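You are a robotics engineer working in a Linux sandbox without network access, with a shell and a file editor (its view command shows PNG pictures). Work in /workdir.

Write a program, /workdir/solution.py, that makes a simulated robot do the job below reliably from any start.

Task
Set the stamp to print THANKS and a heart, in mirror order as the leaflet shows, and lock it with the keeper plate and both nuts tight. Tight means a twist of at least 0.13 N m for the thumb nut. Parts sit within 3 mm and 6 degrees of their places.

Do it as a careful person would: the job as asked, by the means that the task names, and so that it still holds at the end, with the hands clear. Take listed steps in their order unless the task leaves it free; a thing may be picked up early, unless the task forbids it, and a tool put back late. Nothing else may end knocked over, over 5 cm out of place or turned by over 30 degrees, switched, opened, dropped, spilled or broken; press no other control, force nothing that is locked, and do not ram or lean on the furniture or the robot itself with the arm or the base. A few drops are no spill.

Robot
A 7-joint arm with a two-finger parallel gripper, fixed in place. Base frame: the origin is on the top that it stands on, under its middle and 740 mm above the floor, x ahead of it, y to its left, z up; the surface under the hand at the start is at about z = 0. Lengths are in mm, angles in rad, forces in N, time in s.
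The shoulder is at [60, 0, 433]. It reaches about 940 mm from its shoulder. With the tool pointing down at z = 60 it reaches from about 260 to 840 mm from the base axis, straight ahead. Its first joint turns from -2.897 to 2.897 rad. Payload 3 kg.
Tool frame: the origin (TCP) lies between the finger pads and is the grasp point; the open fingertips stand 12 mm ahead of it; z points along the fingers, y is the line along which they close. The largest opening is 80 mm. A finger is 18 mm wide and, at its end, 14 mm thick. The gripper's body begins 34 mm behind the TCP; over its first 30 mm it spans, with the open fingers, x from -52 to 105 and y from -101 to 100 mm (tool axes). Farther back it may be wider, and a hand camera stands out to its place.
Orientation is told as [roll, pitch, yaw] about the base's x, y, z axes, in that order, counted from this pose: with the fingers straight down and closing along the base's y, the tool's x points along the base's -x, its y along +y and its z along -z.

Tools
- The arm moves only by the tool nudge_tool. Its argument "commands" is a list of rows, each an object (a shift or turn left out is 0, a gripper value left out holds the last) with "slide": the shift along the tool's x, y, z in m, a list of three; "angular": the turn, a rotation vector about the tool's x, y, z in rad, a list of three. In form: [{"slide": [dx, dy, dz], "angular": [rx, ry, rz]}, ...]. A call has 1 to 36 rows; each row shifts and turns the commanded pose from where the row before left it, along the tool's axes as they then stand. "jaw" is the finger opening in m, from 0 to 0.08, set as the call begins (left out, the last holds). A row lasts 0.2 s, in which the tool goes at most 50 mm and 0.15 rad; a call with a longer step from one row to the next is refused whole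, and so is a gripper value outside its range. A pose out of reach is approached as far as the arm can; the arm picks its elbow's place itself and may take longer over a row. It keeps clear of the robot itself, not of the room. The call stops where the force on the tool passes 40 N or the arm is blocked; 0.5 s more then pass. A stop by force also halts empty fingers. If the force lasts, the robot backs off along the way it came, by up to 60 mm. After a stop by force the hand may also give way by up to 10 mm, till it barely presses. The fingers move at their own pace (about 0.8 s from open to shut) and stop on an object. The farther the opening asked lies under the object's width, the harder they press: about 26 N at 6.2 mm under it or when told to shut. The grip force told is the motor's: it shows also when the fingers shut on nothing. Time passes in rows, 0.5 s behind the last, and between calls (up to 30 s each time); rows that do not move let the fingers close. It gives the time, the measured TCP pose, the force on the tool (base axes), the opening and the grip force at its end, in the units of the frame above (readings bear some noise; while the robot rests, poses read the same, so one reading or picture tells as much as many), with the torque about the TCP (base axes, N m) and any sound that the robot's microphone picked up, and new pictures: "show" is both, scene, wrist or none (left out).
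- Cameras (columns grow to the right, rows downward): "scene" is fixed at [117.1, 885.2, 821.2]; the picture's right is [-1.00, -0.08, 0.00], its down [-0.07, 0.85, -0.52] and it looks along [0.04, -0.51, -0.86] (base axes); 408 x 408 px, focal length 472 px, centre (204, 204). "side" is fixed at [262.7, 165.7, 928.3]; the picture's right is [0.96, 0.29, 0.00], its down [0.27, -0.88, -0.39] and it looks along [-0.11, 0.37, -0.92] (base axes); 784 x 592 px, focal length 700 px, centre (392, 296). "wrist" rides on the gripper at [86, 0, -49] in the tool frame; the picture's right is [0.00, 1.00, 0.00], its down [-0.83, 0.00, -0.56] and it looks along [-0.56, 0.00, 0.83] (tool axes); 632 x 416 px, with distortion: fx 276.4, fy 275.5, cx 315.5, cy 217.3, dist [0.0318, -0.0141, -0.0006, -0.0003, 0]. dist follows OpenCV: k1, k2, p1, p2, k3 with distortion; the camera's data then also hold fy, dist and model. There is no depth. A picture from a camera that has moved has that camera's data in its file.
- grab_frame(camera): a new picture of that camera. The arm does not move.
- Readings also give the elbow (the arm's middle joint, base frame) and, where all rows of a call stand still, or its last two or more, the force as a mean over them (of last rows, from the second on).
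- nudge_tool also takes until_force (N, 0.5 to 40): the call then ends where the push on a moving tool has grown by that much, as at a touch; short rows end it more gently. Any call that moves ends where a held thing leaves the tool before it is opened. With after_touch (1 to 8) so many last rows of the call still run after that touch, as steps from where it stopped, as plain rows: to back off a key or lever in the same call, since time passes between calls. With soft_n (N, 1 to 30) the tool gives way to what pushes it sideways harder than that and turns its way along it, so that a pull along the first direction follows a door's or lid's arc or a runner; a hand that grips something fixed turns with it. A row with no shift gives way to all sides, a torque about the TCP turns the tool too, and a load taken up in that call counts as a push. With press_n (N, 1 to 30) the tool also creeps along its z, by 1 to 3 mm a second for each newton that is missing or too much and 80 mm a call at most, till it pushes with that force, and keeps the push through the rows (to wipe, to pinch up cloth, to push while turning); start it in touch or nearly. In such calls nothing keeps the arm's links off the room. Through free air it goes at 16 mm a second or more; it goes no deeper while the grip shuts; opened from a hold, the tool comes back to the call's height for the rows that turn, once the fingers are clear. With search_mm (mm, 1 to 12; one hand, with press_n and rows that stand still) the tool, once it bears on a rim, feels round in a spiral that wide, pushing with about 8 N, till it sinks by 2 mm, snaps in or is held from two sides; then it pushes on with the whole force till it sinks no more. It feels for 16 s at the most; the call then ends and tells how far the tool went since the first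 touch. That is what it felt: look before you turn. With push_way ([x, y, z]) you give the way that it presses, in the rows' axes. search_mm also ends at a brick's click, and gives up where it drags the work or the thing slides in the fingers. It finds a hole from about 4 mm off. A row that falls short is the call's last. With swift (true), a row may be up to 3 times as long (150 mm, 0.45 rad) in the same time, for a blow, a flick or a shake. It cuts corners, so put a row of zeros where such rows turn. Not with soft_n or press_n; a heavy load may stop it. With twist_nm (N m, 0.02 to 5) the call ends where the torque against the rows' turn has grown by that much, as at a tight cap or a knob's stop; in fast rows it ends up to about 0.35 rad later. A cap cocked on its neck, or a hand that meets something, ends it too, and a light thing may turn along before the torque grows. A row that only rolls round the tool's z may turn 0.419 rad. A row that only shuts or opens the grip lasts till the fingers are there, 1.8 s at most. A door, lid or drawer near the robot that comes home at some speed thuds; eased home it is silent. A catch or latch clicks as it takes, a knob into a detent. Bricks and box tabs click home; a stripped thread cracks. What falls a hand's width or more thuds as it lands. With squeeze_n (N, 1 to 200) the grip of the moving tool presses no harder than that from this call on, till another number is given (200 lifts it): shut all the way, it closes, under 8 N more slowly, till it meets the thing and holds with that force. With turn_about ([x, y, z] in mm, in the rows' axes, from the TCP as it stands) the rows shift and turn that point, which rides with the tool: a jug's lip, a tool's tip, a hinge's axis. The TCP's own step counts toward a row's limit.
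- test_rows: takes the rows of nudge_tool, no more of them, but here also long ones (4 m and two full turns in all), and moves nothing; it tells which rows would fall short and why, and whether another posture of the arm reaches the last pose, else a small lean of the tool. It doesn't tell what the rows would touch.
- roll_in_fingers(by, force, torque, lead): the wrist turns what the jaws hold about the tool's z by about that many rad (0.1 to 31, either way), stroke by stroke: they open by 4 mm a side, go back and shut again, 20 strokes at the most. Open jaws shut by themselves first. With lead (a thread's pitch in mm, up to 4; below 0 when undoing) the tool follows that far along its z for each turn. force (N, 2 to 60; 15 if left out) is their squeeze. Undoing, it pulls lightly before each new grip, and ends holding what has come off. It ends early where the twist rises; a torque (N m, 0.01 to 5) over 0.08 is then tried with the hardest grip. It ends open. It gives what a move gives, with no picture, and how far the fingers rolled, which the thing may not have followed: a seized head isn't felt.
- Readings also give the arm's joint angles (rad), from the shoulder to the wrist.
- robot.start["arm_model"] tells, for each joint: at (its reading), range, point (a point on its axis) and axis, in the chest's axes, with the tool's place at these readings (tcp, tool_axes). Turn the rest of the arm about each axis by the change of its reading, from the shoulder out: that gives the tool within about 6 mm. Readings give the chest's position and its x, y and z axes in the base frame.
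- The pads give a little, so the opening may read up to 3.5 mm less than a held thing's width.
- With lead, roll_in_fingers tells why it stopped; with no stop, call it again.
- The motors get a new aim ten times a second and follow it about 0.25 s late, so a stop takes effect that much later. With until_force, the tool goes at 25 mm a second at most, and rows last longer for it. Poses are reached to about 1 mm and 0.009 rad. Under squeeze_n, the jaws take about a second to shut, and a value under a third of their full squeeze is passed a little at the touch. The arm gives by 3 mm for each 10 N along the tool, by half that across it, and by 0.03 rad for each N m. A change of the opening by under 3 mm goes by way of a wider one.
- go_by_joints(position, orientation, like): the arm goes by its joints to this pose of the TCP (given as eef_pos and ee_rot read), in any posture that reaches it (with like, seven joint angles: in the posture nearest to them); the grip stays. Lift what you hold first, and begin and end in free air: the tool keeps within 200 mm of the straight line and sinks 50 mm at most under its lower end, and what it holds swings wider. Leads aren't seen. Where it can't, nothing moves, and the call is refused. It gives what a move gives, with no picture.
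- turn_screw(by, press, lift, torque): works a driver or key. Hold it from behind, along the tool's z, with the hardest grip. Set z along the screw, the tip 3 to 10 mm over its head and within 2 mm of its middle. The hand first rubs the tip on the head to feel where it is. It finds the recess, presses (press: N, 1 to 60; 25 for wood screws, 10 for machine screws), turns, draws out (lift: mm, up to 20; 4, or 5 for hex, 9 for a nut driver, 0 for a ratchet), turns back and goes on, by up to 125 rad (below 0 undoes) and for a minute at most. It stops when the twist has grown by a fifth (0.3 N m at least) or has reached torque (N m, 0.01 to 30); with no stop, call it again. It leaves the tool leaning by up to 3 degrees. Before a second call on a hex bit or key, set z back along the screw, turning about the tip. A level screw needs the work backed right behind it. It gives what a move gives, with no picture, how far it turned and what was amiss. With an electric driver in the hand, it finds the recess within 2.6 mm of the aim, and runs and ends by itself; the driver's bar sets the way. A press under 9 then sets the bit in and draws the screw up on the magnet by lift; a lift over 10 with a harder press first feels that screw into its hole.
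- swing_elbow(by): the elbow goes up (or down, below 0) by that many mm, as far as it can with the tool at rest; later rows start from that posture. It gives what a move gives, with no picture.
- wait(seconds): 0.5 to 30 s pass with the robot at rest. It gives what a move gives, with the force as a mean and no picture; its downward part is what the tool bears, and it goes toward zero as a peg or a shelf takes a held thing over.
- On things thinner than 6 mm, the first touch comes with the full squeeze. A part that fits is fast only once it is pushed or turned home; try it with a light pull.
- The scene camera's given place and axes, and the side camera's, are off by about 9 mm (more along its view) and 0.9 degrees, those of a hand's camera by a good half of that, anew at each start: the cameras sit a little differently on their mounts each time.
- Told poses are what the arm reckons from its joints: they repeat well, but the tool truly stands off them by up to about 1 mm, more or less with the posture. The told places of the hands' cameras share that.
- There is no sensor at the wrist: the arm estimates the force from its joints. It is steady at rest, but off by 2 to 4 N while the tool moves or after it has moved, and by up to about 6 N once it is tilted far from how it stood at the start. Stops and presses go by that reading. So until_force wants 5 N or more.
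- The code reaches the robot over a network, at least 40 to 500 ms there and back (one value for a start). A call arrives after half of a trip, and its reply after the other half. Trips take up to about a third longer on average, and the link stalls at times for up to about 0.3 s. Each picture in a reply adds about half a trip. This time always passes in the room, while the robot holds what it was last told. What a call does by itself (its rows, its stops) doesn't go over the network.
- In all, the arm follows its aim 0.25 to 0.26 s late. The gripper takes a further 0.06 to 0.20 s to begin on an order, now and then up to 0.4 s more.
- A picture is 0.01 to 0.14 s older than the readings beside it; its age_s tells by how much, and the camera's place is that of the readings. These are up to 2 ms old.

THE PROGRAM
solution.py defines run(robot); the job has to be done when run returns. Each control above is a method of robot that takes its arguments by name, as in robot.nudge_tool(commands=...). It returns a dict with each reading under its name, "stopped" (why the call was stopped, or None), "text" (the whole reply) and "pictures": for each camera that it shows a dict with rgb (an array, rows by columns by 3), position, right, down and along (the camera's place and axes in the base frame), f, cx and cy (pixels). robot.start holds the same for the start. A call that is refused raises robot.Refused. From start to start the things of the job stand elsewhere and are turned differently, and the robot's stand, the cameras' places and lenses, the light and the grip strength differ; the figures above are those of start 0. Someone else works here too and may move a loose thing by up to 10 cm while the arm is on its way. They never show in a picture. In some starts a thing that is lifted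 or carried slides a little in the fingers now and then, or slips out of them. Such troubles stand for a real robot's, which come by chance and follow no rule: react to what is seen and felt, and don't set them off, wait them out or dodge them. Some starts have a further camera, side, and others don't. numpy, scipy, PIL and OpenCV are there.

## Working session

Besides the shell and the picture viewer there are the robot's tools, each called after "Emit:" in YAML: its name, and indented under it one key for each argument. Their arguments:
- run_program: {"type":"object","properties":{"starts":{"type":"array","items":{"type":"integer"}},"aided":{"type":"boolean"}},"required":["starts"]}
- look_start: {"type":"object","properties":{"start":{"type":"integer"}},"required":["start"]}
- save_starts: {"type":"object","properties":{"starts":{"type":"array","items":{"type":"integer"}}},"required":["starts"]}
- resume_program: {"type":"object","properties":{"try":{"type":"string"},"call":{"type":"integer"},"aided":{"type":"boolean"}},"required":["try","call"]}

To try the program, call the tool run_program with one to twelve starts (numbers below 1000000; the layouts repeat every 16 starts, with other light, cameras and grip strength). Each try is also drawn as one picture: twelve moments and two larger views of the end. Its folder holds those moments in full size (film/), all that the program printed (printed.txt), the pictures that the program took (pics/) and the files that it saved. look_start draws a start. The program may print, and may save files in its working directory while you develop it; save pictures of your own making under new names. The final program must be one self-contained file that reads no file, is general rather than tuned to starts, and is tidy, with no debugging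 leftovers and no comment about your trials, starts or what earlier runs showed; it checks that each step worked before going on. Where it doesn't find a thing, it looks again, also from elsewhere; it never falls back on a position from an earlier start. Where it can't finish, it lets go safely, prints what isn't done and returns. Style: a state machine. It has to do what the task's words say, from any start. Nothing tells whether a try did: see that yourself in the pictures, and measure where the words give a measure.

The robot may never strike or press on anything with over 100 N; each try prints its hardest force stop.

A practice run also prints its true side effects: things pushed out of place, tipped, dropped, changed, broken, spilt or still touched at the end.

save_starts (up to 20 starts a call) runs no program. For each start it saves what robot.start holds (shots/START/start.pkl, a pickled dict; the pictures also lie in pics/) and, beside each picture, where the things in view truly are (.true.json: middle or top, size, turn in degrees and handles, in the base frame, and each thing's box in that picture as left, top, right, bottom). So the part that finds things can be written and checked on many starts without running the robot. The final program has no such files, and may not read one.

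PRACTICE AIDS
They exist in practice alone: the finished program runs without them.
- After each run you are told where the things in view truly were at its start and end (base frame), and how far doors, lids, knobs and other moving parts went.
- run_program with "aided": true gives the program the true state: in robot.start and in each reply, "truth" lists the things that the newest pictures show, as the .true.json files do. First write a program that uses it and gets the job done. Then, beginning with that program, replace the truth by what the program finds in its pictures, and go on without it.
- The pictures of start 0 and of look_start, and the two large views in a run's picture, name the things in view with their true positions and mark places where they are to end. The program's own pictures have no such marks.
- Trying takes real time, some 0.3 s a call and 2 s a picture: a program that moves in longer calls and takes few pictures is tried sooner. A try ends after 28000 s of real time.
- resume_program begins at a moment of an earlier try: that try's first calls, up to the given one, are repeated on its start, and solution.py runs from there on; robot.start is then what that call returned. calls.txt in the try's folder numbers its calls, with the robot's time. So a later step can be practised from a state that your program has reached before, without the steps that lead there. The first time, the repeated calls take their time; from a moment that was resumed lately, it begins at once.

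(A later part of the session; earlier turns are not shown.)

Emit:
run_program:
  starts: [0,1,2,3,4,5,6,7,8,9,10,11]
  aided: true

```text
start 0: the program ran to its end; ended at 17 s after 7 calls; force stops 0; side effects: none; picture: runs/007_start0/film.png
truly, at the start (base frame, mm): stamp frame middle [55.0, 495.0, 14.0], turned 43.0 degrees; letter t block middle [-93.0, 341.0, 13.0], turned 156.0 degrees; letter h block middle [274.0, 478.0, 13.0], turned 168.0 degrees; letter a block middle [-121.0, 439.0, 13.0], turned 164.0 degrees; letter n block middle [357.0, 388.0, 13.0], turned -107.0 degrees; letter k block middle [-59.0, 397.0, 13.0], turned -144.0 degrees; letter s block middle [190.0, 709.0, 13.0], turned 139.0 degrees; heart block middle [-78.0, 479.0, 13.0], turned -110.0 degrees; keeper plate middle [77.0, 392.0, 15.0], turned 44.0 degrees; thumb nut middle [-31.0, 513.0, 6.0], turned -39.0 degrees; thumb nut middle [329.0, 608.0, 6.0], turned -148.0 degrees; leaflet middle [-104.0, 669.0, 133.0], turned 42.0 degrees; plate rest middle [77.0, 392.0, 6.0], turned 44.0 degrees; tall diamond tile middle [-240.0, 296.0, 11.0], turned 50.0 degrees; low diamond tile middle [-183.0, 240.0, 7.0], turned 38.0 degrees; tall diamond tile middle [-127.0, 183.0, 11.0], turned 47.0 degrees
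truly, at the end (base frame, mm): stamp frame middle [55.0, 495.0, 14.0], turned 43.0 degrees; letter t block middle [-93.0, 341.0, 13.0], turned 156.0 degrees; letter h block middle [274.0, 478.0, 13.0], turned 168.0 degrees; letter a block middle [-121.0, 439.0, 13.0], turned 164.0 degrees; letter n block middle [357.0, 388.0, 13.0], turned -107.0 degrees; letter k block middle [-59.0, 397.0, 13.0], turned -144.0 degrees; letter s block middle [190.0, 709.0, 13.0], turned 139.0 degrees; heart block middle [-78.0, 479.0, 13.0], turned -110.0 degrees; keeper plate middle [77.0, 392.0, 15.0], turned 44.0 degrees; thumb nut middle [-31.0, 513.0, 6.0], turned -39.0 degrees; thumb nut middle [329.0, 608.0, 6.0], turned -148.0 degrees
go [-100.4  474.5  400. ] {'jaw': 0.0} 1.8 [-100.3, 474.1, 400.1] [0.004, 0.002, -0.002] F [-2.0, 0.6, 1.7] [-0.18, -0.3, -0.04] w 0.0 20.2 {}
[1] go [-58.5 413.3 400. ] {'show': 'wrist'} 5.8 [-58.5, 413.4, 400.6] [0.0, 0.3, 1.852] F [-3.5, 3.0, 0.5] [-0.32, -0.28, -0.05] w 0.0 20.4 {}
[2] go [-75. 471. 400.] {'show': 'wrist'} 7.6 [-75.3, 470.6, 400.1] [0.0, 0.302, 1.85] F [-1.5, 0.9, 0.8] [-0.07, -0.19, 0.05] w 0.0 20.0 {}
[3] go [178.4 475.5 400. ] {'show': 'wrist'} 10.5 [178.9, 475.3, 399.4] [0.002, 0.298, 1.327] F [-3.2, 1.2, 2.7] [-0.04, -0.22, 0.07] w 0.0 20.0 {}
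[4] go [163.9 417.3 400. ] {'show': 'wrist'} 12.3 [163.6, 417.1, 399.8] [0.0, 0.298, 1.328] F [-1.6, 1.8, 0.8] [-0.17, -0.08, -0.06] w 0.0 20.4 {}
[5] go [366.7 301.4 400. ] {'show': 'wrist'} 14.9 [367.1, 301.1, 399.6] [0.0, 0.304, 0.775] F [-4.1, 2.2, 1.2] [-0.26, -0.38, -0.02] w 0.0 20.2 {}
[6] go [409.5 343.4 400. ] {'show': 'wrist'} 16.7 [409.6, 344.0, 399.0] [0.0, 0.303, 0.777] F [-2.8, -1.3, 0.6] [0.14, -0.42, -0.02] w 0.0 20.5 {}

start 1: the program ran to its end; ended at 12 s after 7 calls; force stops 0; side effects: none; picture: runs/007_start1/film.png
truly, at the start (base frame, mm): stamp frame middle [347.0, 314.0, 14.0], turned -1.0 degrees; letter t block middle [55.0, 478.0, 13.0], turned -177.0 degrees; letter h block middle [306.0, 102.0, 13.0], turned -112.0 degrees; letter a block middle [163.0, 390.0, 13.0], turned 40.0 degrees; letter n block middle [443.0, 67.0, 13.0], turned 151.0 degrees; letter k block middle [338.0, 386.0, 13.0], turned -47.0 degrees; letter s block middle [579.0, 265.0, 13.0], turned -158.0 degrees; heart block middle [256.0, 396.0, 13.0], turned 113.0 degrees; keeper plate middle [343.0, 217.0, 15.0], turned 3.0 degrees; thumb nut middle [146.0, 297.0, 6.0], turned 129.0 degrees; thumb nut middle [503.0, 344.0, 6.0], turned 102.0 degrees
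truly, at the end (base frame, mm): stamp frame middle [347.0, 314.0, 14.0], turned -1.0 degrees; letter t block middle [55.0, 478.0, 13.0], turned -177.0 degrees; letter h block middle [306.0, 102.0, 13.0], turned -112.0 degrees; letter a block middle [163.0, 390.0, 13.0], turned 40.0 degrees; letter n block middle [443.0, 67.0, 13.0], turned 151.0 degrees; letter k block middle [338.0, 386.0, 13.0], turned -47.0 degrees; letter s block middle [579.0, 265.0, 13.0], turned -158.0 degrees; heart block middle [256.0, 396.0, 13.0], turned 113.0 degrees; keeper plate middle [343.0, 217.0, 15.0], turned 3.0 degrees; thumb nut middle [146.0, 297.0, 6.0], turned 129.0 degrees; thumb nut middle [503.0, 344.0, 6.0], turned 102.0 degrees; leaflet middle [364.0, 546.0, 133.0], turned 2.0 degrees
go [ 543.8 -132.7  400. ] {'jaw': 0.0} 1.6 [543.1, -132.3, 400.0] [0.0, 0.0, 0.002] F [0.3, -0.6, -1.8] [0.0, 0.0, -0.22] w 0.0 26.7 {}
[1] go [488.7  33.1 400. ] {'show': 'wrist'} 3.3 [488.8, 34.0, 400.1] [-0.005, 0.299, 0.075] F [0.1, -0.2, -1.4] [0.03, 0.1, -0.24] w 0.0 26.8 {}
[2] go [548.5  37.8 400. ] {'show': 'wrist'} 4.7 [549.0, 38.3, 399.8] [-0.004, 0.302, 0.075] F [-0.9, -0.5, 0.7] [0.0, 0.09, -0.08] w 0.0 26.3 {}
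[3] go [456.8 287.5 400. ] {'show': 'wrist'} 6.9 [456.5, 288.2, 400.2] [-0.004, 0.302, 0.626] F [0.7, 0.1, -0.4] [0.0, 0.09, -0.12] w 0.0 26.3 {}
[4] go [408.2 252.3 400. ] {'show': 'wrist'} 8.3 [408.6, 252.6, 399.8] [-0.004, 0.3, 0.627] F [-0.7, 0.9, -0.5] [-0.16, 0.06, -0.13] w 0.0 25.9 {}
[5] go [224.9 397.1 400. ] {'show': 'wrist'} 10.6 [224.2, 397.8, 400.7] [-0.004, 0.298, 1.18] F [1.8, -1.6, -0.5] [0.06, 0.38, -0.15] w 0.0 26.8 {}
[6] go [248.  452.5 400. ] {'show': 'wrist'} 11.9 [247.3, 452.9, 400.3] [-0.004, 0.3, 1.18] F [1.2, 0.1, -0.3] [-0.18, 0.13, -0.03] w 0.0 26.7 {}

start 2: the program ran to its end; ended at 13 s after 7 calls; force stops 0; side effects: none; picture: runs/007_start2/film.png
truly, at the start (base frame, mm): stamp frame middle [158.0, 600.0, 14.0], turned -131.0 degrees; letter t block middle [241.0, 556.0, 13.0], turned -173.0 degrees; letter h block middle [310.0, 734.0, 13.0], turned -26.0 degrees; letter a block middle [41.0, 433.0, 13.0], turned -29.0 degrees; letter n block middle [460.0, 638.0, 13.0], turned 47.0 degrees; letter k block middle [-49.0, 389.0, 13.0], turned 9.0 degrees; letter s block middle [245.0, 802.0, 13.0], turned -144.0 degrees; heart block middle [-178.0, 432.0, 13.0], turned 4.0 degrees; keeper plate middle [297.0, 470.0, 15.0], turned 28.0 degrees; thumb nut middle [183.0, 314.0, 6.0], turned 31.0 degrees; thumb nut middle [294.0, 610.0, 6.0], turned 128.0 degrees; leaflet middle [-24.0, 683.0, 133.0], turned 52.0 degrees; plate rest middle [297.0, 470.0, 6.0], turned 28.0 degrees; tall diamond tile middle [-134.0, 332.0, 11.0], turned 50.0 degrees; low diamond tile middle [-77.0, 275.0, 7.0], turned 38.0 degrees; tall diamond tile middle [-21.0, 218.0, 11.0], turned 47.0 degrees
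truly, at the end (base frame, mm): stamp frame middle [158.0, 600.0, 14.0], turned -131.0 degrees; letter t block middle [241.0, 556.0, 13.0], turned -173.0 degrees; letter h block middle [310.0, 734.0, 13.0], turned -26.0 degrees; letter a block middle [41.0, 433.0, 13.0], turned -29.0 degrees; letter n block middle [460.0, 638.0, 13.0], turned 47.0 degrees; letter k block middle [-49.0, 389.0, 13.0], turned 9.0 degrees; letter s block middle [245.0, 802.0, 13.0], turned -144.0 degrees; heart block middle [-178.0, 432.0, 13.0], turned 4.0 degrees; keeper plate middle [297.0, 470.0, 15.0], turned 28.0 degrees; thumb nut middle [183.0, 314.0, 6.0], turned 31.0 degrees; thumb nut middle [294.0, 610.0, 6.0], turned 128.0 degrees; plate rest middle [297.0, 470.0, 6.0], turned 28.0 degrees
go [ 66.1 551.5 400. ] {'jaw': 0.0} 1.5 [66.1, 551.0, 400.5] [0.003, 0.0, 0.0] F [0.0, -0.4, 0.1] [-0.03, -0.11, -0.03] w 0.0 30.7 {}
[1] go [-58.5 413.3 400. ] {'show': 'wrist'} 5.1 [-58.7, 413.1, 400.3] [0.0, 0.3, 1.85] F [-0.2, 0.6, 1.0] [-0.08, 0.01, 0.05] w 0.0 31.3 {}
[2] go [-75. 471. 400.] {'show': 'wrist'} 6.3 [-75.1, 470.5, 400.4] [0.0, 0.302, 1.848] F [-1.5, -0.7, -0.6] [-0.02, -0.2, 0.15] w 0.0 31.2 {}
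[3] go [147.7 482.1 400. ] {'show': 'wrist'} 8.1 [148.2, 482.0, 400.0] [0.003, 0.3, 1.393] F [-1.3, -1.2, 0.1] [-0.04, 0.06, 0.0] w 0.0 30.8 {}
[4] go [136.9 423.1 400. ] {'show': 'wrist'} 9.3 [137.3, 423.0, 400.4] [0.003, 0.3, 1.393] F [0.1, 0.0, 1.1] [-0.19, -0.12, 0.16] w 0.0 30.8 {}
[5] go [346.7 320.4 400. ] {'show': 'wrist'} 11.3 [347.0, 320.0, 399.9] [-0.002, 0.299, 0.836] F [-1.4, -1.2, 0.8] [0.22, -0.08, -0.02] w 0.0 31.0 {}
[6] go [386.7 365.2 400. ] {'show': 'wrist'} 12.5 [387.0, 365.5, 399.6] [-0.002, 0.302, 0.84] F [-1.0, 0.0, 0.3] [-0.24, -0.14, 0.02] w 0.0 31.0 {}

start 3: the program ran to its end; ended at 11 s after 7 calls; force stops 0; side effects: none; picture: runs/007_start3/film.png
truly, at the start (base frame, mm): stamp frame middle [143.0, 507.0, 14.0], turned 42.0 degrees; letter t block middle [41.0, 533.0, 13.0], turned -180.0 degrees; letter h block middle [391.0, 646.0, 13.0], turned -44.0 degrees; letter a block middle [91.0, 578.0, 13.0], turned 70.0 degrees; letter n block middle [313.0, 340.0, 13.0], turned 70.0 degrees; letter k block middle [-62.0, 420.0, 13.0], turned 164.0 degrees; letter s block middle [247.0, 681.0, 13.0], turned -140.0 degrees; heart block middle [-24.0, 463.0, 13.0], turned 39.0 degrees; keeper plate middle [263.0, 486.0, 15.0], turned 39.0 degrees; thumb nut middle [340.0, 406.0, 6.0], turned 139.0 degrees; thumb nut middle [129.0, 632.0, 6.0], turned 128.0 degrees; plate rest middle [263.0, 486.0, 6.0], turned 39.0 degrees
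truly, at the end (base frame, mm): stamp frame middle [143.0, 507.0, 14.0], turned 42.0 degrees; letter t block middle [41.0, 533.0, 13.0], turned -180.0 degrees; letter h block middle [391.0, 646.0, 13.0], turned -44.0 degrees; letter a block middle [91.0, 578.0, 13.0], turned 70.0 degrees; letter n block middle [313.0, 340.0, 13.0], turned 70.0 degrees; letter k block middle [-62.0, 420.0, 13.0], turned 164.0 degrees; letter s block middle [247.0, 681.0, 13.0], turned -140.0 degrees; heart block middle [-24.0, 463.0, 13.0], turned 39.0 degrees; keeper plate middle [263.0, 486.0, 15.0], turned 39.0 degrees; thumb nut middle [340.0, 406.0, 6.0], turned 139.0 degrees; thumb nut middle [129.0, 632.0, 6.0], turned 128.0 degrees; leaflet middle [-7.0, 709.0, 133.0], turned 52.0 degrees; tall diamond tile middle [-134.0, 332.0, 11.0], turned 50.0 degrees; low diamond tile middle [-77.0, 275.0, 7.0], turned 38.0 degrees
go [485.5 278.8 400. ] {'jaw': 0.0} 1.4 [485.4, 278.6, 400.4] [0.0, -0.003, 0.002] F [0.2, 0.5, 0.4] [-0.12, -0.13, 0.27] w 0.0 18.0 {}
[1] go [366.2 301.9 400. ] {'show': 'wrist'} 3.4 [366.3, 302.4, 399.7] [-0.002, 0.302, 0.778] F [1.2, 0.1, 1.9] [0.04, 0.02, 0.07] w 0.0 18.4 {}
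[2] go [409. 344. 400.] {'show': 'wrist'} 4.6 [409.3, 344.3, 399.8] [-0.002, 0.302, 0.775] F [-1.4, 0.3, 1.2] [-0.24, -0.31, 0.28] w 0.0 17.6 {}
[3] go [177.7 475.7 400. ] {'show': 'wrist'} 6.7 [177.3, 475.8, 399.7] [-0.005, 0.3, 1.328] F [0.2, 1.1, 0.2] [-0.13, -0.16, 0.24] w 0.0 18.0 {}
[4] go [163.3 417.4 400. ] {'show': 'wrist'} 7.9 [163.2, 417.5, 399.9] [-0.003, 0.299, 1.327] F [-0.5, 2.0, 2.0] [0.0, -0.1, 0.15] w 0.0 18.6 {}
[5] go [-58.5 413.3 400. ] {'show': 'wrist'} 9.8 [-59.4, 413.3, 399.9] [0.0, 0.298, 1.854] F [-0.3, 0.6, 2.0] [0.06, -0.03, -0.01] w 0.0 18.0 {}
[6] go [-75. 471. 400.] {'show': 'wrist'} 11.0 [-74.5, 471.5, 399.5] [0.002, 0.298, 1.852] F [-0.2, -0.4, 1.5] [0.09, -0.14, 0.1] w 0.0 18.3 {}

start 4: the program ran to its end; ended at 12 s after 7 calls; force stops 0; side effects: none; picture: runs/007_start4/film.png
truly, at the start (base frame, mm): stamp frame middle [32.0, 437.0, 14.0], turned 46.0 degrees; letter t block middle [-325.0, 448.0, 13.0], turned -48.0 degrees; letter h block middle [195.0, 572.0, 13.0], turned 34.0 degrees; letter a block middle [-83.0, 440.0, 13.0], turned 18.0 degrees; letter n block middle [252.0, 517.0, 13.0], turned 23.0 degrees; letter k block middle [-108.0, 259.0, 13.0], turned 15.0 degrees; letter s block middle [121.0, 563.0, 13.0], turned -119.0 degrees; heart block middle [33.0, 535.0, 13.0], turned -166.0 degrees; keeper plate middle [119.0, 367.0, 15.0], turned 46.0 degrees; thumb nut middle [-158.0, 334.0, 6.0], turned 20.0 degrees; thumb nut middle [254.0, 416.0, 6.0], turned -65.0 degrees; plate rest middle [119.0, 367.0, 6.0], turned 46.0 degrees
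truly, at the end (base frame, mm): stamp frame middle [32.0, 437.0, 14.0], turned 46.0 degrees; letter t block middle [-325.0, 448.0, 13.0], turned -48.0 degrees; letter h block middle [195.0, 572.0, 13.0], turned 34.0 degrees; letter a block middle [-83.0, 440.0, 13.0], turned 18.0 degrees; letter n block middle [252.0, 517.0, 13.0], turned 23.0 degrees; letter k block middle [-108.0, 259.0, 13.0], turned 15.0 degrees; letter s block middle [121.0, 563.0, 13.0], turned -119.0 degrees; heart block middle [33.0, 535.0, 13.0], turned -166.0 degrees; keeper plate middle [119.0, 367.0, 15.0], turned 46.0 degrees; thumb nut middle [-158.0, 334.0, 6.0], turned 20.0 degrees; thumb nut middle [254.0, 416.0, 6.0], turned -65.0 degrees; leaflet middle [-85.0, 665.0, 133.0], turned 49.0 degrees
go [390.8 340.1 400. ] {'jaw': 0.0} 1.6 [390.6, 340.5, 400.4] [0.002, 0.002, 0.0] F [-0.7, -0.8, -1.7] [0.02, -0.06, -0.13] w 0.0 30.5 {}
[1] go [314. 347. 400.] {'show': 'wrist'} 4.1 [313.6, 346.8, 399.9] [-0.003, 0.299, 0.939] F [1.2, -1.8, 0.8] [0.21, -0.01, -0.2] w 0.0 30.9 {}
[2] go [349.5 395.4 400. ] {'show': 'wrist'} 5.5 [349.6, 396.0, 400.2] [-0.003, 0.299, 0.937] F [-0.3, -1.0, 0.0] [-0.06, -0.13, -0.04] w 0.0 30.7 {}
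[3] go [100.1 488.4 400. ] {'show': 'wrist'} 7.8 [99.6, 489.0, 399.9] [0.0, 0.3, 1.492] F [0.7, 0.2, -0.9] [-0.03, -0.02, -0.08] w 0.0 31.1 {}
[4] go [ 95.2 428.6 400. ] {'show': 'wrist'} 9.2 [95.0, 429.2, 399.8] [0.0, 0.298, 1.49] F [0.4, -2.2, 1.0] [0.18, 0.03, -0.06] w 0.0 30.6 {}
[5] go [-58.5 413.3 400. ] {'show': 'wrist'} 11.0 [-59.1, 413.8, 399.3] [0.0, 0.3, 1.848] F [0.9, -0.9, 0.3] [0.15, 0.06, -0.06] w 0.0 31.1 {}
[6] go [-75. 471. 400.] {'show': 'wrist'} 12.3 [-75.2, 471.5, 399.5] [0.0, 0.302, 1.85] F [0.0, -0.1, -1.7] [-0.02, -0.24, 0.07] w 0.0 31.2 {}

start 5: the program ran to its end; ended at 13 s after 7 calls; force stops 0; side effects: none; picture: runs/007_start5/film.png
truly, at the start (base frame, mm): stamp frame middle [46.0, 396.0, 14.0], turned 40.0 degrees; letter t block middle [-37.0, 253.0, 13.0], turned 125.0 degrees; letter h block middle [84.0, 559.0, 13.0], turned 173.0 degrees; letter a block middle [32.0, 502.0, 13.0], turned 128.0 degrees; letter n block middle [142.0, 576.0, 13.0], turned 42.0 degrees; letter k block middle [203.0, 235.0, 13.0], turned -129.0 degrees; letter s block middle [315.0, 370.0, 13.0], turned 165.0 degrees; heart block middle [-18.0, 448.0, 13.0], turned -23.0 degrees; keeper plate middle [165.0, 344.0, 15.0], turned 43.0 degrees; thumb nut middle [-92.0, 277.0, 6.0], turned 74.0 degrees; thumb nut middle [215.0, 503.0, 6.0], turned -5.0 degrees; leaflet middle [-120.0, 587.0, 133.0], turned 44.0 degrees; plate rest middle [165.0, 344.0, 6.0], turned 43.0 degrees; tall diamond tile middle [-240.0, 226.0, 11.0], turned 50.0 degrees; low diamond tile middle [-183.0, 169.0, 7.0], turned 38.0 degrees
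truly, at the end (base frame, mm): stamp frame middle [46.0, 396.0, 14.0], turned 40.0 degrees; letter t block middle [-37.0, 253.0, 13.0], turned 125.0 degrees; letter h block middle [84.0, 559.0, 13.0], turned 173.0 degrees; letter a block middle [32.0, 502.0, 13.0], turned 128.0 degrees; letter n block middle [142.0, 576.0, 13.0], turned 42.0 degrees; letter k block middle [203.0, 235.0, 13.0], turned -129.0 degrees; letter s block middle [315.0, 370.0, 13.0], turned 165.0 degrees; heart block middle [-18.0, 448.0, 13.0], turned -23.0 degrees; keeper plate middle [165.0, 344.0, 15.0], turned 43.0 degrees; thumb nut middle [-92.0, 277.0, 6.0], turned 74.0 degrees; thumb nut middle [215.0, 503.0, 6.0], turned -5.0 degrees
go [  0.5 438.7 400. ] {'jaw': 0.0} 1.2 [0.4, 438.3, 400.4] [0.003, 0.002, -0.004] F [0.5, 0.6, -1.1] [0.08, 0.04, -0.02] w 0.0 24.5 {}
[1] go [-58.1 413.5 400. ] {'show': 'wrist'} 4.8 [-58.4, 414.1, 399.8] [0.004, 0.298, 1.85] F [1.7, 0.0, 1.4] [0.36, 0.11, -0.01] w 0.0 24.2 {}
[2] go [-74.6 471.1 400. ] {'show': 'wrist'} 6.0 [-73.9, 471.6, 399.7] [0.002, 0.298, 1.848] F [0.3, -1.1, 1.0] [0.33, 0.05, -0.17] w 0.0 24.3 {}
[3] go [191.5 472.  400. ] {'show': 'wrist'} 8.0 [192.4, 471.8, 400.4] [-0.004, 0.297, 1.298] F [-0.8, -0.1, 0.8] [0.19, -0.08, 0.09] w 0.0 24.1 {}
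[4] go [175.4 414.2 400. ] {'show': 'wrist'} 9.2 [175.8, 414.0, 399.9] [-0.004, 0.295, 1.299] F [0.3, 0.3, 0.4] [0.18, -0.06, 0.03] w 0.0 23.9 {}
[5] go [374.9 292.8 400. ] {'show': 'wrist'} 11.2 [375.2, 292.6, 400.1] [-0.002, 0.3, 0.747] F [-0.4, -0.8, 0.0] [0.19, -0.04, -0.02] w 0.0 24.4 {}
[6] go [418.8 333.7 400. ] {'show': 'wrist'} 12.5 [419.8, 333.3, 399.9] [-0.003, 0.3, 0.749] F [-0.3, 0.1, 0.5] [0.17, -0.07, 0.13] w 0.0 24.3 {}

start 6: the program ran to its end; ended at 13 s after 7 calls; force stops 0; side effects: none; picture: runs/007_start6/film.png
truly, at the start (base frame, mm): stamp frame middle [57.0, 458.0, 14.0], turned 45.0 degrees; letter t block middle [-158.0, 398.0, 13.0], turned 99.0 degrees; letter h block middle [222.0, 343.0, 13.0], turned 30.0 degrees; letter a block middle [-44.0, 515.0, 13.0], turned 155.0 degrees; letter n block middle [330.0, 586.0, 13.0], turned 2.0 degrees; letter k block middle [-80.0, 335.0, 13.0], turned 58.0 degrees; letter s block middle [120.0, 626.0, 13.0], turned -179.0 degrees; heart block middle [-110.0, 475.0, 13.0], turned 102.0 degrees; keeper plate middle [131.0, 420.0, 15.0], turned 45.0 degrees; thumb nut middle [7.0, 541.0, 6.0], turned -58.0 degrees; thumb nut middle [199.0, 587.0, 6.0], turned 75.0 degrees; plate rest middle [131.0, 420.0, 6.0], turned 45.0 degrees; leaflet middle [-122.0, 684.0, 133.0], turned 46.0 degrees
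truly, at the end (base frame, mm): stamp frame middle [57.0, 458.0, 14.0], turned 45.0 degrees; letter t block middle [-158.0, 398.0, 13.0], turned 99.0 degrees; letter h block middle [222.0, 343.0, 13.0], turned 30.0 degrees; letter a block middle [-44.0, 515.0, 13.0], turned 155.0 degrees; letter n block middle [330.0, 586.0, 13.0], turned 2.0 degrees; letter k block middle [-80.0, 335.0, 13.0], turned 58.0 degrees; letter s block middle [120.0, 626.0, 13.0], turned -179.0 degrees; heart block middle [-110.0, 475.0, 13.0], turned 102.0 degrees; keeper plate middle [131.0, 420.0, 15.0], turned 45.0 degrees; thumb nut middle [7.0, 541.0, 6.0], turned -58.0 degrees; thumb nut middle [199.0, 587.0, 6.0], turned 75.0 degrees
go [125.1 469.  400. ] {'jaw': 0.0} 1.4 [124.7, 468.9, 400.1] [0.003, 0.0, 0.0] F [1.1, 2.8, -1.9] [-0.44, 0.07, 0.08] w 0.0 31.1 {}
[1] go [-58.5 413.3 400. ] {'show': 'wrist'} 5.0 [-59.2, 412.9, 399.9] [-0.002, 0.304, 1.846] F [0.6, -1.0, -2.0] [0.09, 0.05, 0.1] w 0.0 30.9 {}
[2] go [-75. 471. 400.] {'show': 'wrist'} 6.2 [-75.2, 471.2, 399.5] [-0.002, 0.305, 1.845] F [0.5, 0.3, 0.0] [-0.04, 0.2, 0.03] w 0.0 31.4 {}
[3] go [189.  472.7 400. ] {'show': 'wrist'} 8.5 [188.9, 472.1, 399.8] [0.003, 0.297, 1.307] F [1.9, 1.1, -2.4] [-0.28, 0.31, 0.02] w 0.0 31.0 {}
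[4] go [173.2 414.8 400. ] {'show': 'wrist'} 9.7 [172.6, 414.4, 399.8] [0.002, 0.295, 1.307] F [0.9, 1.0, -1.5] [-0.13, 0.19, 0.13] w 0.0 31.3 {}
[5] go [373.4 294.5 400. ] {'show': 'wrist'} 11.8 [372.5, 293.1, 399.8] [-0.004, 0.298, 0.749] F [2.0, 3.7, -3.3] [-0.47, 0.32, 0.16] w 0.0 31.0 {}
[6] go [417.1 335.5 400. ] {'show': 'wrist'} 13.0 [416.8, 334.4, 399.8] [-0.003, 0.298, 0.75] F [2.8, -1.0, -2.3] [-0.01, 0.37, 0.13] w 0.0 31.3 {}

start 7: the program ran to its end; ended at 15 s after 7 calls; force stops 0; side effects: none; picture: runs/007_start7/film.png
truly, at the start (base frame, mm): stamp frame middle [107.0, 461.0, 14.0], turned 48.0 degrees; letter t block middle [-32.0, 365.0, 13.0], turned 96.0 degrees; letter h block middle [238.0, 661.0, 13.0], turned -145.0 degrees; letter a block middle [72.0, 539.0, 13.0], turned -39.0 degrees; letter n block middle [251.0, 501.0, 13.0], turned -158.0 degrees; letter k block middle [-118.0, 401.0, 13.0], turned -119.0 degrees; letter s block middle [306.0, 353.0, 13.0], turned -81.0 degrees; heart block middle [-117.0, 295.0, 13.0], turned 151.0 degrees; keeper plate middle [87.0, 309.0, 15.0], turned 46.0 degrees; thumb nut middle [118.0, 611.0, 6.0], turned 161.0 degrees; thumb nut middle [216.0, 619.0, 6.0], turned -131.0 degrees; plate rest middle [87.0, 309.0, 6.0], turned 46.0 degrees; leaflet middle [-22.0, 674.0, 133.0], turned 41.0 degrees
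truly, at the end (base frame, mm): stamp frame middle [107.0, 461.0, 14.0], turned 48.0 degrees; letter t block middle [-32.0, 365.0, 13.0], turned 96.0 degrees; letter h block middle [238.0, 661.0, 13.0], turned -145.0 degrees; letter a block middle [72.0, 539.0, 13.0], turned -39.0 degrees; letter n block middle [251.0, 501.0, 13.0], turned -158.0 degrees; letter k block middle [-118.0, 401.0, 13.0], turned -119.0 degrees; letter s block middle [306.0, 353.0, 13.0], turned -81.0 degrees; heart block middle [-117.0, 295.0, 13.0], turned 151.0 degrees; keeper plate middle [87.0, 309.0, 15.0], turned 46.0 degrees; thumb nut middle [118.0, 611.0, 6.0], turned 161.0 degrees; thumb nut middle [216.0, 619.0, 6.0], turned -131.0 degrees
go [179.3 437.3 400. ] {'jaw': 0.0} 1.3 [179.5, 436.9, 400.4] [0.002, 0.0, 0.0] F [-0.7, -1.3, 0.0] [0.1, 0.0, -0.19] w 0.0 16.4 {}
[1] go [-28.1 420.9 400. ] {'show': 'wrist'} 5.0 [-28.1, 421.2, 400.3] [0.0, 0.3, 1.777] F [0.5, -1.1, 0.2] [0.1, 0.17, 0.06] w 0.0 16.5 {}
[2] go [-40.3 479.6 400. ] {'show': 'wrist'} 6.6 [-40.5, 479.5, 399.6] [0.0, 0.3, 1.775] F [-0.9, -1.3, 0.9] [0.08, -0.23, 0.07] w 0.0 15.9 {}
[3] go [225.1 461.3 400. ] {'show': 'wrist'} 9.1 [225.4, 460.7, 399.8] [0.003, 0.297, 1.231] F [-1.8, -0.7, 0.9] [0.05, -0.04, 0.03] w 0.0 16.1 {}
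[4] go [204.9 404.8 400. ] {'show': 'wrist'} 10.7 [205.5, 404.9, 400.3] [0.003, 0.295, 1.232] F [-0.9, 0.1, -0.4] [0.17, 0.16, 0.11] w 0.0 16.5 {}
[5] go [395.2 269.4 400. ] {'show': 'wrist'} 13.2 [395.4, 268.6, 400.0] [0.002, 0.298, 0.679] F [-2.0, -0.3, 0.2] [0.11, -0.08, -0.08] w 0.0 16.1 {}
[6] go [441.9 307.  400. ] {'show': 'wrist'} 14.8 [442.7, 307.2, 399.8] [0.002, 0.298, 0.681] F [-1.9, -0.3, 1.1] [0.04, -0.12, 0.11] w 0.0 16.8 {}

start 8: the program ran to its end; ended at 11 s after 7 calls; force stops 0; side effects: none; picture: runs/007_start8/film.png
truly, at the start (base frame, mm): stamp frame middle [612.0, 248.0, 14.0], turned -6.0 degrees; letter t block middle [430.0, 338.0, 13.0], turned 90.0 degrees; letter h block middle [698.0, 30.0, 13.0], turned 109.0 degrees; letter a block middle [299.0, 401.0, 13.0], turned -107.0 degrees; letter n block middle [732.0, 95.0, 13.0], turned 44.0 degrees; letter k block middle [641.0, 336.0, 13.0], turned -108.0 degrees; letter s block middle [809.0, 295.0, 13.0], turned 6.0 degrees; heart block middle [516.0, 356.0, 13.0], turned 107.0 degrees; keeper plate middle [571.0, 136.0, 15.0], turned 4.0 degrees; thumb nut middle [372.0, 197.0, 6.0], turned -18.0 degrees; thumb nut middle [855.0, 254.0, 6.0], turned -32.0 degrees; plate rest middle [571.0, 136.0, 6.0], turned 4.0 degrees; tall diamond tile middle [240.0, 169.0, 11.0], turned 2.0 degrees
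truly, at the end (base frame, mm): stamp frame middle [612.0, 248.0, 14.0], turned -6.0 degrees; letter t block middle [430.0, 338.0, 13.0], turned 90.0 degrees; letter h block middle [698.0, 30.0, 13.0], turned 109.0 degrees; letter a block middle [299.0, 401.0, 13.0], turned -107.0 degrees; letter n block middle [732.0, 95.0, 13.0], turned 44.0 degrees; letter k block middle [641.0, 336.0, 13.0], turned -108.0 degrees; letter s block middle [809.0, 295.0, 13.0], turned 6.0 degrees; heart block middle [516.0, 356.0, 13.0], turned 107.0 degrees; keeper plate middle [571.0, 136.0, 15.0], turned 4.0 degrees; thumb nut middle [372.0, 197.0, 6.0], turned -18.0 degrees; thumb nut middle [855.0, 254.0, 6.0], turned -32.0 degrees; leaflet middle [626.0, 493.0, 133.0], turned 2.0 degrees; tall diamond tile middle [240.0, 329.0, 11.0], turned 5.0 degrees; low diamond tile middle [240.0, 249.0, 7.0], turned -7.0 degrees
go [ 447.1 -117.8  400. ] {'jaw': 0.0} 1.4 [447.2, -117.5, 400.5] [-0.002, -0.004, 0.002] F [0.5, 1.6, -1.1] [-0.21, 0.12, -0.06] w 0.0 16.9 {}
[1] go [ 471.7 -124.2  400. ] {'show': 'wrist'} 2.8 [471.7, -124.1, 400.4] [0.0, 0.3, -0.293] F [-0.5, -0.2, -0.4] [0.05, 0.05, -0.07] w 0.0 17.6 {}
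[2] go [ 529.1 -141.5  400. ] {'show': 'wrist'} 4.1 [529.2, -141.7, 399.3] [0.0, 0.3, -0.291] F [0.7, 0.1, 0.8] [0.03, 0.11, 0.11] w 0.0 17.4 {}
[3] go [533.9 124.6 400. ] {'show': 'wrist'} 6.4 [533.6, 125.2, 399.5] [0.002, 0.303, 0.255] F [0.3, -0.3, 0.5] [0.06, 0.16, 0.03] w 0.0 17.4 {}
[4] go [475.9 109.3 400. ] {'show': 'wrist'} 7.7 [476.1, 109.2, 399.6] [0.002, 0.302, 0.255] F [-0.9, 0.3, 0.1] [0.14, 0.13, 0.0] w 0.0 16.9 {}
[5] go [357.4 310.6 400. ] {'show': 'wrist'} 9.8 [356.8, 311.5, 399.8] [-0.002, 0.302, 0.807] F [-1.0, 0.4, 0.0] [-0.09, 0.18, -0.03] w 0.0 17.7 {}
[6] go [398.9 353.9 400. ] {'show': 'wrist'} 11.1 [398.9, 354.7, 400.2] [-0.002, 0.302, 0.807] F [-0.8, -2.0, -0.6] [0.13, 0.04, -0.02] w 0.0 17.4 {}

start 9: the program ran to its end; ended at 13 s after 7 calls; force stops 0; side effects: none; picture: runs/007_start9/film.png
truly, at the start (base frame, mm): stamp frame middle [305.0, -310.0, 14.0], turned -88.0 degrees; letter t block middle [352.0, -109.0, 13.0], turned -157.0 degrees; letter h block middle [400.0, -267.0, 13.0], turned 148.0 degrees; letter a block middle [394.0, -165.0, 13.0], turned -130.0 degrees; letter n block middle [224.0, -472.0, 13.0], turned -142.0 degrees; letter k block middle [445.0, 14.0, 13.0], turned 101.0 degrees; letter s block middle [74.0, -325.0, 13.0], turned -26.0 degrees; heart block middle [378.0, -446.0, 13.0], turned -53.0 degrees; keeper plate middle [198.0, -280.0, 15.0], turned -80.0 degrees; thumb nut middle [96.0, -239.0, 6.0], turned -87.0 degrees; thumb nut middle [379.0, -573.0, 6.0], turned -161.0 degrees; plate rest middle [198.0, -280.0, 6.0], turned -80.0 degrees
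truly, at the end (base frame, mm): stamp frame middle [305.0, -310.0, 14.0], turned -88.0 degrees; letter t block middle [352.0, -109.0, 13.0], turned -157.0 degrees; letter h block middle [400.0, -267.0, 13.0], turned 148.0 degrees; letter a block middle [394.0, -165.0, 13.0], turned -130.0 degrees; letter n block middle [224.0, -472.0, 13.0], turned -142.0 degrees; letter k block middle [445.0, 14.0, 13.0], turned 101.0 degrees; letter s block middle [74.0, -325.0, 13.0], turned -26.0 degrees; heart block middle [378.0, -446.0, 13.0], turned -53.0 degrees; keeper plate middle [198.0, -280.0, 15.0], turned -80.0 degrees; thumb nut middle [96.0, -239.0, 6.0], turned -87.0 degrees; thumb nut middle [379.0, -573.0, 6.0], turned -161.0 degrees; leaflet middle [533.0, -332.0, 133.0], turned -90.0 degrees
go [  37.2 -524.4  400. ] {'jaw': 0.0} 1.4 [36.9, -524.2, 400.4] [-0.002, 0.0, 0.002] F [1.0, -0.1, 1.1] [0.09, 0.05, -0.08] w 0.0 30.4 {}
[1] go [ 133.7 -423.6  400. ] {'show': 'wrist'} 4.5 [133.4, -423.7, 400.1] [0.002, 0.299, -1.399] F [0.3, -0.8, 0.1] [0.03, -0.15, -0.04] w 0.0 30.0 {}
[2] go [ 144.  -482.8  400. ] {'show': 'wrist'} 5.9 [143.5, -483.3, 399.6] [0.004, 0.3, -1.398] F [0.5, 0.3, 1.2] [0.04, 0.0, -0.05] w 0.0 30.0 {}
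[3] go [ 383.9 -367.7  400. ] {'show': 'wrist'} 8.1 [384.5, -368.4, 400.1] [0.002, 0.3, -0.85] F [0.9, -0.6, 0.9] [-0.06, 0.03, -0.1] w 0.0 30.0 {}
[4] go [ 344.2 -322.7  400. ] {'show': 'wrist'} 9.5 [344.3, -323.1, 400.0] [0.002, 0.298, -0.85] F [0.4, -0.2, 1.4] [0.13, -0.17, -0.08] w 0.0 30.1 {}
[5] go [ 471.  -126.5  400. ] {'show': 'wrist'} 11.7 [471.4, -126.9, 400.2] [-0.002, 0.299, -0.298] F [0.8, -0.3, -0.4] [0.1, 0.13, -0.14] w 0.0 29.9 {}
[6] go [ 528.3 -144.2  400. ] {'show': 'wrist'} 13.1 [528.3, -144.7, 400.3] [-0.002, 0.299, -0.298] F [0.7, 0.8, 0.2] [-0.22, -0.03, 0.0] w 0.0 30.1 {}

start 10: the program ran to its end; ended at 12 s after 7 calls; force stops 0; side effects: none; picture: runs/007_start10/film.png
truly, at the start (base frame, mm): stamp frame middle [507.0, 265.0, 14.0], turned -5.0 degrees; letter t block middle [294.0, 367.0, 13.0], turned 177.0 degrees; letter h block middle [734.0, 171.0, 13.0], turned 153.0 degrees; letter a block middle [317.0, 212.0, 13.0], turned 15.0 degrees; letter n block middle [709.0, 103.0, 13.0], turned 29.0 degrees; letter k block middle [478.0, 378.0, 13.0], turned 110.0 degrees; letter s block middle [618.0, 378.0, 13.0], turned -137.0 degrees; heart block middle [426.0, 353.0, 13.0], turned 125.0 degrees; keeper plate middle [465.0, 108.0, 15.0], turned -22.0 degrees; thumb nut middle [309.0, 87.0, 6.0], turned -8.0 degrees; thumb nut middle [621.0, 161.0, 6.0], turned 171.0 degrees; leaflet middle [469.0, 526.0, 133.0], turned -1.0 degrees; tall diamond tile middle [140.0, 329.0, 11.0], turned 5.0 degrees; low diamond tile middle [140.0, 249.0, 7.0], turned -7.0 degrees; plate rest middle [465.0, 108.0, 6.0], turned -22.0 degrees
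truly, at the end (base frame, mm): stamp frame middle [507.0, 265.0, 14.0], turned -5.0 degrees; letter t block middle [294.0, 367.0, 13.0], turned 177.0 degrees; letter h block middle [734.0, 171.0, 13.0], turned 153.0 degrees; letter a block middle [317.0, 212.0, 13.0], turned 15.0 degrees; letter n block middle [709.0, 103.0, 13.0], turned 29.0 degrees; letter k block middle [478.0, 378.0, 13.0], turned 110.0 degrees; letter s block middle [618.0, 378.0, 13.0], turned -137.0 degrees; heart block middle [426.0, 353.0, 13.0], turned 125.0 degrees; keeper plate middle [465.0, 108.0, 15.0], turned -22.0 degrees; thumb nut middle [309.0, 87.0, 6.0], turned -8.0 degrees; thumb nut middle [621.0, 161.0, 6.0], turned 171.0 degrees; plate rest middle [465.0, 108.0, 6.0], turned -22.0 degrees
go [355.3 299.6 400. ] {'jaw': 0.0} 1.4 [355.7, 299.3, 400.1] [0.002, -0.002, 0.0] F [-0.3, 2.4, -0.5] [-0.19, 0.01, 0.01] w 0.0 29.4 {}
[1] go [316.5 345.1 400. ] {'show': 'wrist'} 3.6 [316.8, 345.3, 400.3] [0.0, 0.3, 0.934] F [1.0, -0.2, 0.4] [0.02, 0.21, -0.12] w 0.0 28.5 {}
[2] go [352.3 393.3 400. ] {'show': 'wrist'} 5.0 [352.5, 393.4, 399.1] [0.0, 0.301, 0.932] F [-0.6, 0.9, -0.3] [-0.18, -0.06, -0.08] w 0.0 29.3 {}
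[3] go [514.7 182.5 400. ] {'show': 'wrist'} 7.1 [515.4, 182.6, 399.7] [0.002, 0.3, 0.385] F [-1.1, 1.5, -1.1] [-0.23, -0.09, -0.06] w 0.0 30.0 {}
[4] go [459.1 160.1 400. ] {'show': 'wrist'} 8.4 [459.1, 160.1, 400.1] [0.0, 0.298, 0.385] F [-0.2, 1.6, 1.0] [-0.11, -0.05, -0.07] w 0.0 29.1 {}
[5] go [483.9 -72.1 400. ] {'show': 'wrist'} 10.6 [484.1, -72.5, 400.3] [-0.002, 0.3, -0.169] F [-0.2, 0.2, 0.0] [-0.05, -0.07, -0.18] w 0.0 29.1 {}
[6] go [543.1 -82.1 400. ] {'show': 'wrist'} 11.9 [543.7, -82.4, 400.1] [0.0, 0.302, -0.167] F [-0.1, 1.5, -0.1] [-0.21, -0.02, -0.13] w 0.0 28.9 {}

start 11: the program ran to its end; ended at 12 s after 7 calls; force stops 0; side effects: none; picture: runs/007_start11/film.png
truly, at the start (base frame, mm): stamp frame middle [549.0, 304.0, 14.0], turned -5.0 degrees; letter t block middle [451.0, 405.0, 13.0], turned -64.0 degrees; letter h block middle [763.0, 226.0, 13.0], turned -68.0 degrees; letter a block middle [505.0, 380.0, 13.0], turned -71.0 degrees; letter n block middle [821.0, 291.0, 13.0], turned 45.0 degrees; letter k block middle [388.0, 310.0, 13.0], turned -37.0 degrees; letter s block middle [685.0, 28.0, 13.0], turned 51.0 degrees; heart block middle [276.0, 357.0, 13.0], turned 95.0 degrees; keeper plate middle [550.0, 187.0, 15.0], turned -4.0 degrees; thumb nut middle [349.0, 190.0, 6.0], turned -1.0 degrees; thumb nut middle [721.0, 345.0, 6.0], turned -130.0 degrees; tall diamond tile middle [190.0, 379.0, 11.0], turned 5.0 degrees; low diamond tile middle [190.0, 299.0, 7.0], turned -7.0 degrees; leaflet middle [571.0, 563.0, 133.0], turned -1.0 degrees; low diamond tile middle [90.0, 379.0, 7.0], turned 3.0 degrees; tall diamond tile middle [190.0, 219.0, 11.0], turned 2.0 degrees
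truly, at the end (base frame, mm): stamp frame middle [549.0, 304.0, 14.0], turned -5.0 degrees; letter t block middle [451.0, 405.0, 13.0], turned -64.0 degrees; letter h block middle [763.0, 226.0, 13.0], turned -68.0 degrees; letter a block middle [505.0, 380.0, 13.0], turned -71.0 degrees; letter n block middle [821.0, 291.0, 13.0], turned 45.0 degrees; letter k block middle [388.0, 310.0, 13.0], turned -37.0 degrees; letter s block middle [685.0, 28.0, 13.0], turned 51.0 degrees; heart block middle [276.0, 357.0, 13.0], turned 95.0 degrees; keeper plate middle [550.0, 187.0, 15.0], turned -4.0 degrees; thumb nut middle [349.0, 190.0, 6.0], turned -1.0 degrees; thumb nut middle [721.0, 345.0, 6.0], turned -130.0 degrees
go [305.9 447.5 400. ] {'jaw': 0.0} 1.4 [305.9, 446.9, 400.1] [0.002, -0.002, 0.002] F [-0.2, 1.7, 0.4] [-0.17, -0.2, 0.0] w 0.0 24.9 {}
[1] go [348.2 319.1 400. ] {'show': 'wrist'} 3.6 [348.1, 319.0, 400.2] [-0.002, 0.304, 0.836] F [0.6, 0.6, -0.9] [-0.07, 0.13, -0.06] w 0.0 25.2 {}
[2] go [388.4 363.7 400. ] {'show': 'wrist'} 4.9 [388.9, 363.6, 399.5] [-0.001, 0.304, 0.834] F [-0.3, 1.2, 1.0] [0.04, -0.18, -0.03] w 0.0 24.7 {}
[3] go [530.1 138.4 400. ] {'show': 'wrist'} 7.1 [530.2, 137.8, 399.6] [0.002, 0.3, 0.285] F [-0.8, 0.4, 0.0] [0.09, -0.08, 0.01] w 0.0 25.2 {}
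[4] go [472.5 121.4 400. ] {'show': 'wrist'} 8.4 [472.7, 121.2, 399.7] [0.002, 0.298, 0.286] F [0.7, 0.3, 0.7] [0.14, -0.06, 0.06] w 0.0 25.4 {}
[5] go [ 475.1 -112.1  400. ] {'show': 'wrist'} 10.5 [474.9, -112.4, 399.9] [0.002, 0.302, -0.264] F [0.7, 1.2, -0.5] [-0.1, 0.0, 0.1] w 0.0 25.5 {}
[6] go [ 533.1 -127.7  400. ] {'show': 'wrist'} 11.8 [533.1, -127.7, 400.2] [0.002, 0.303, -0.262] F [-0.7, 0.9, -0.2] [-0.03, -0.16, 0.17] w 0.0 24.6 {}
```

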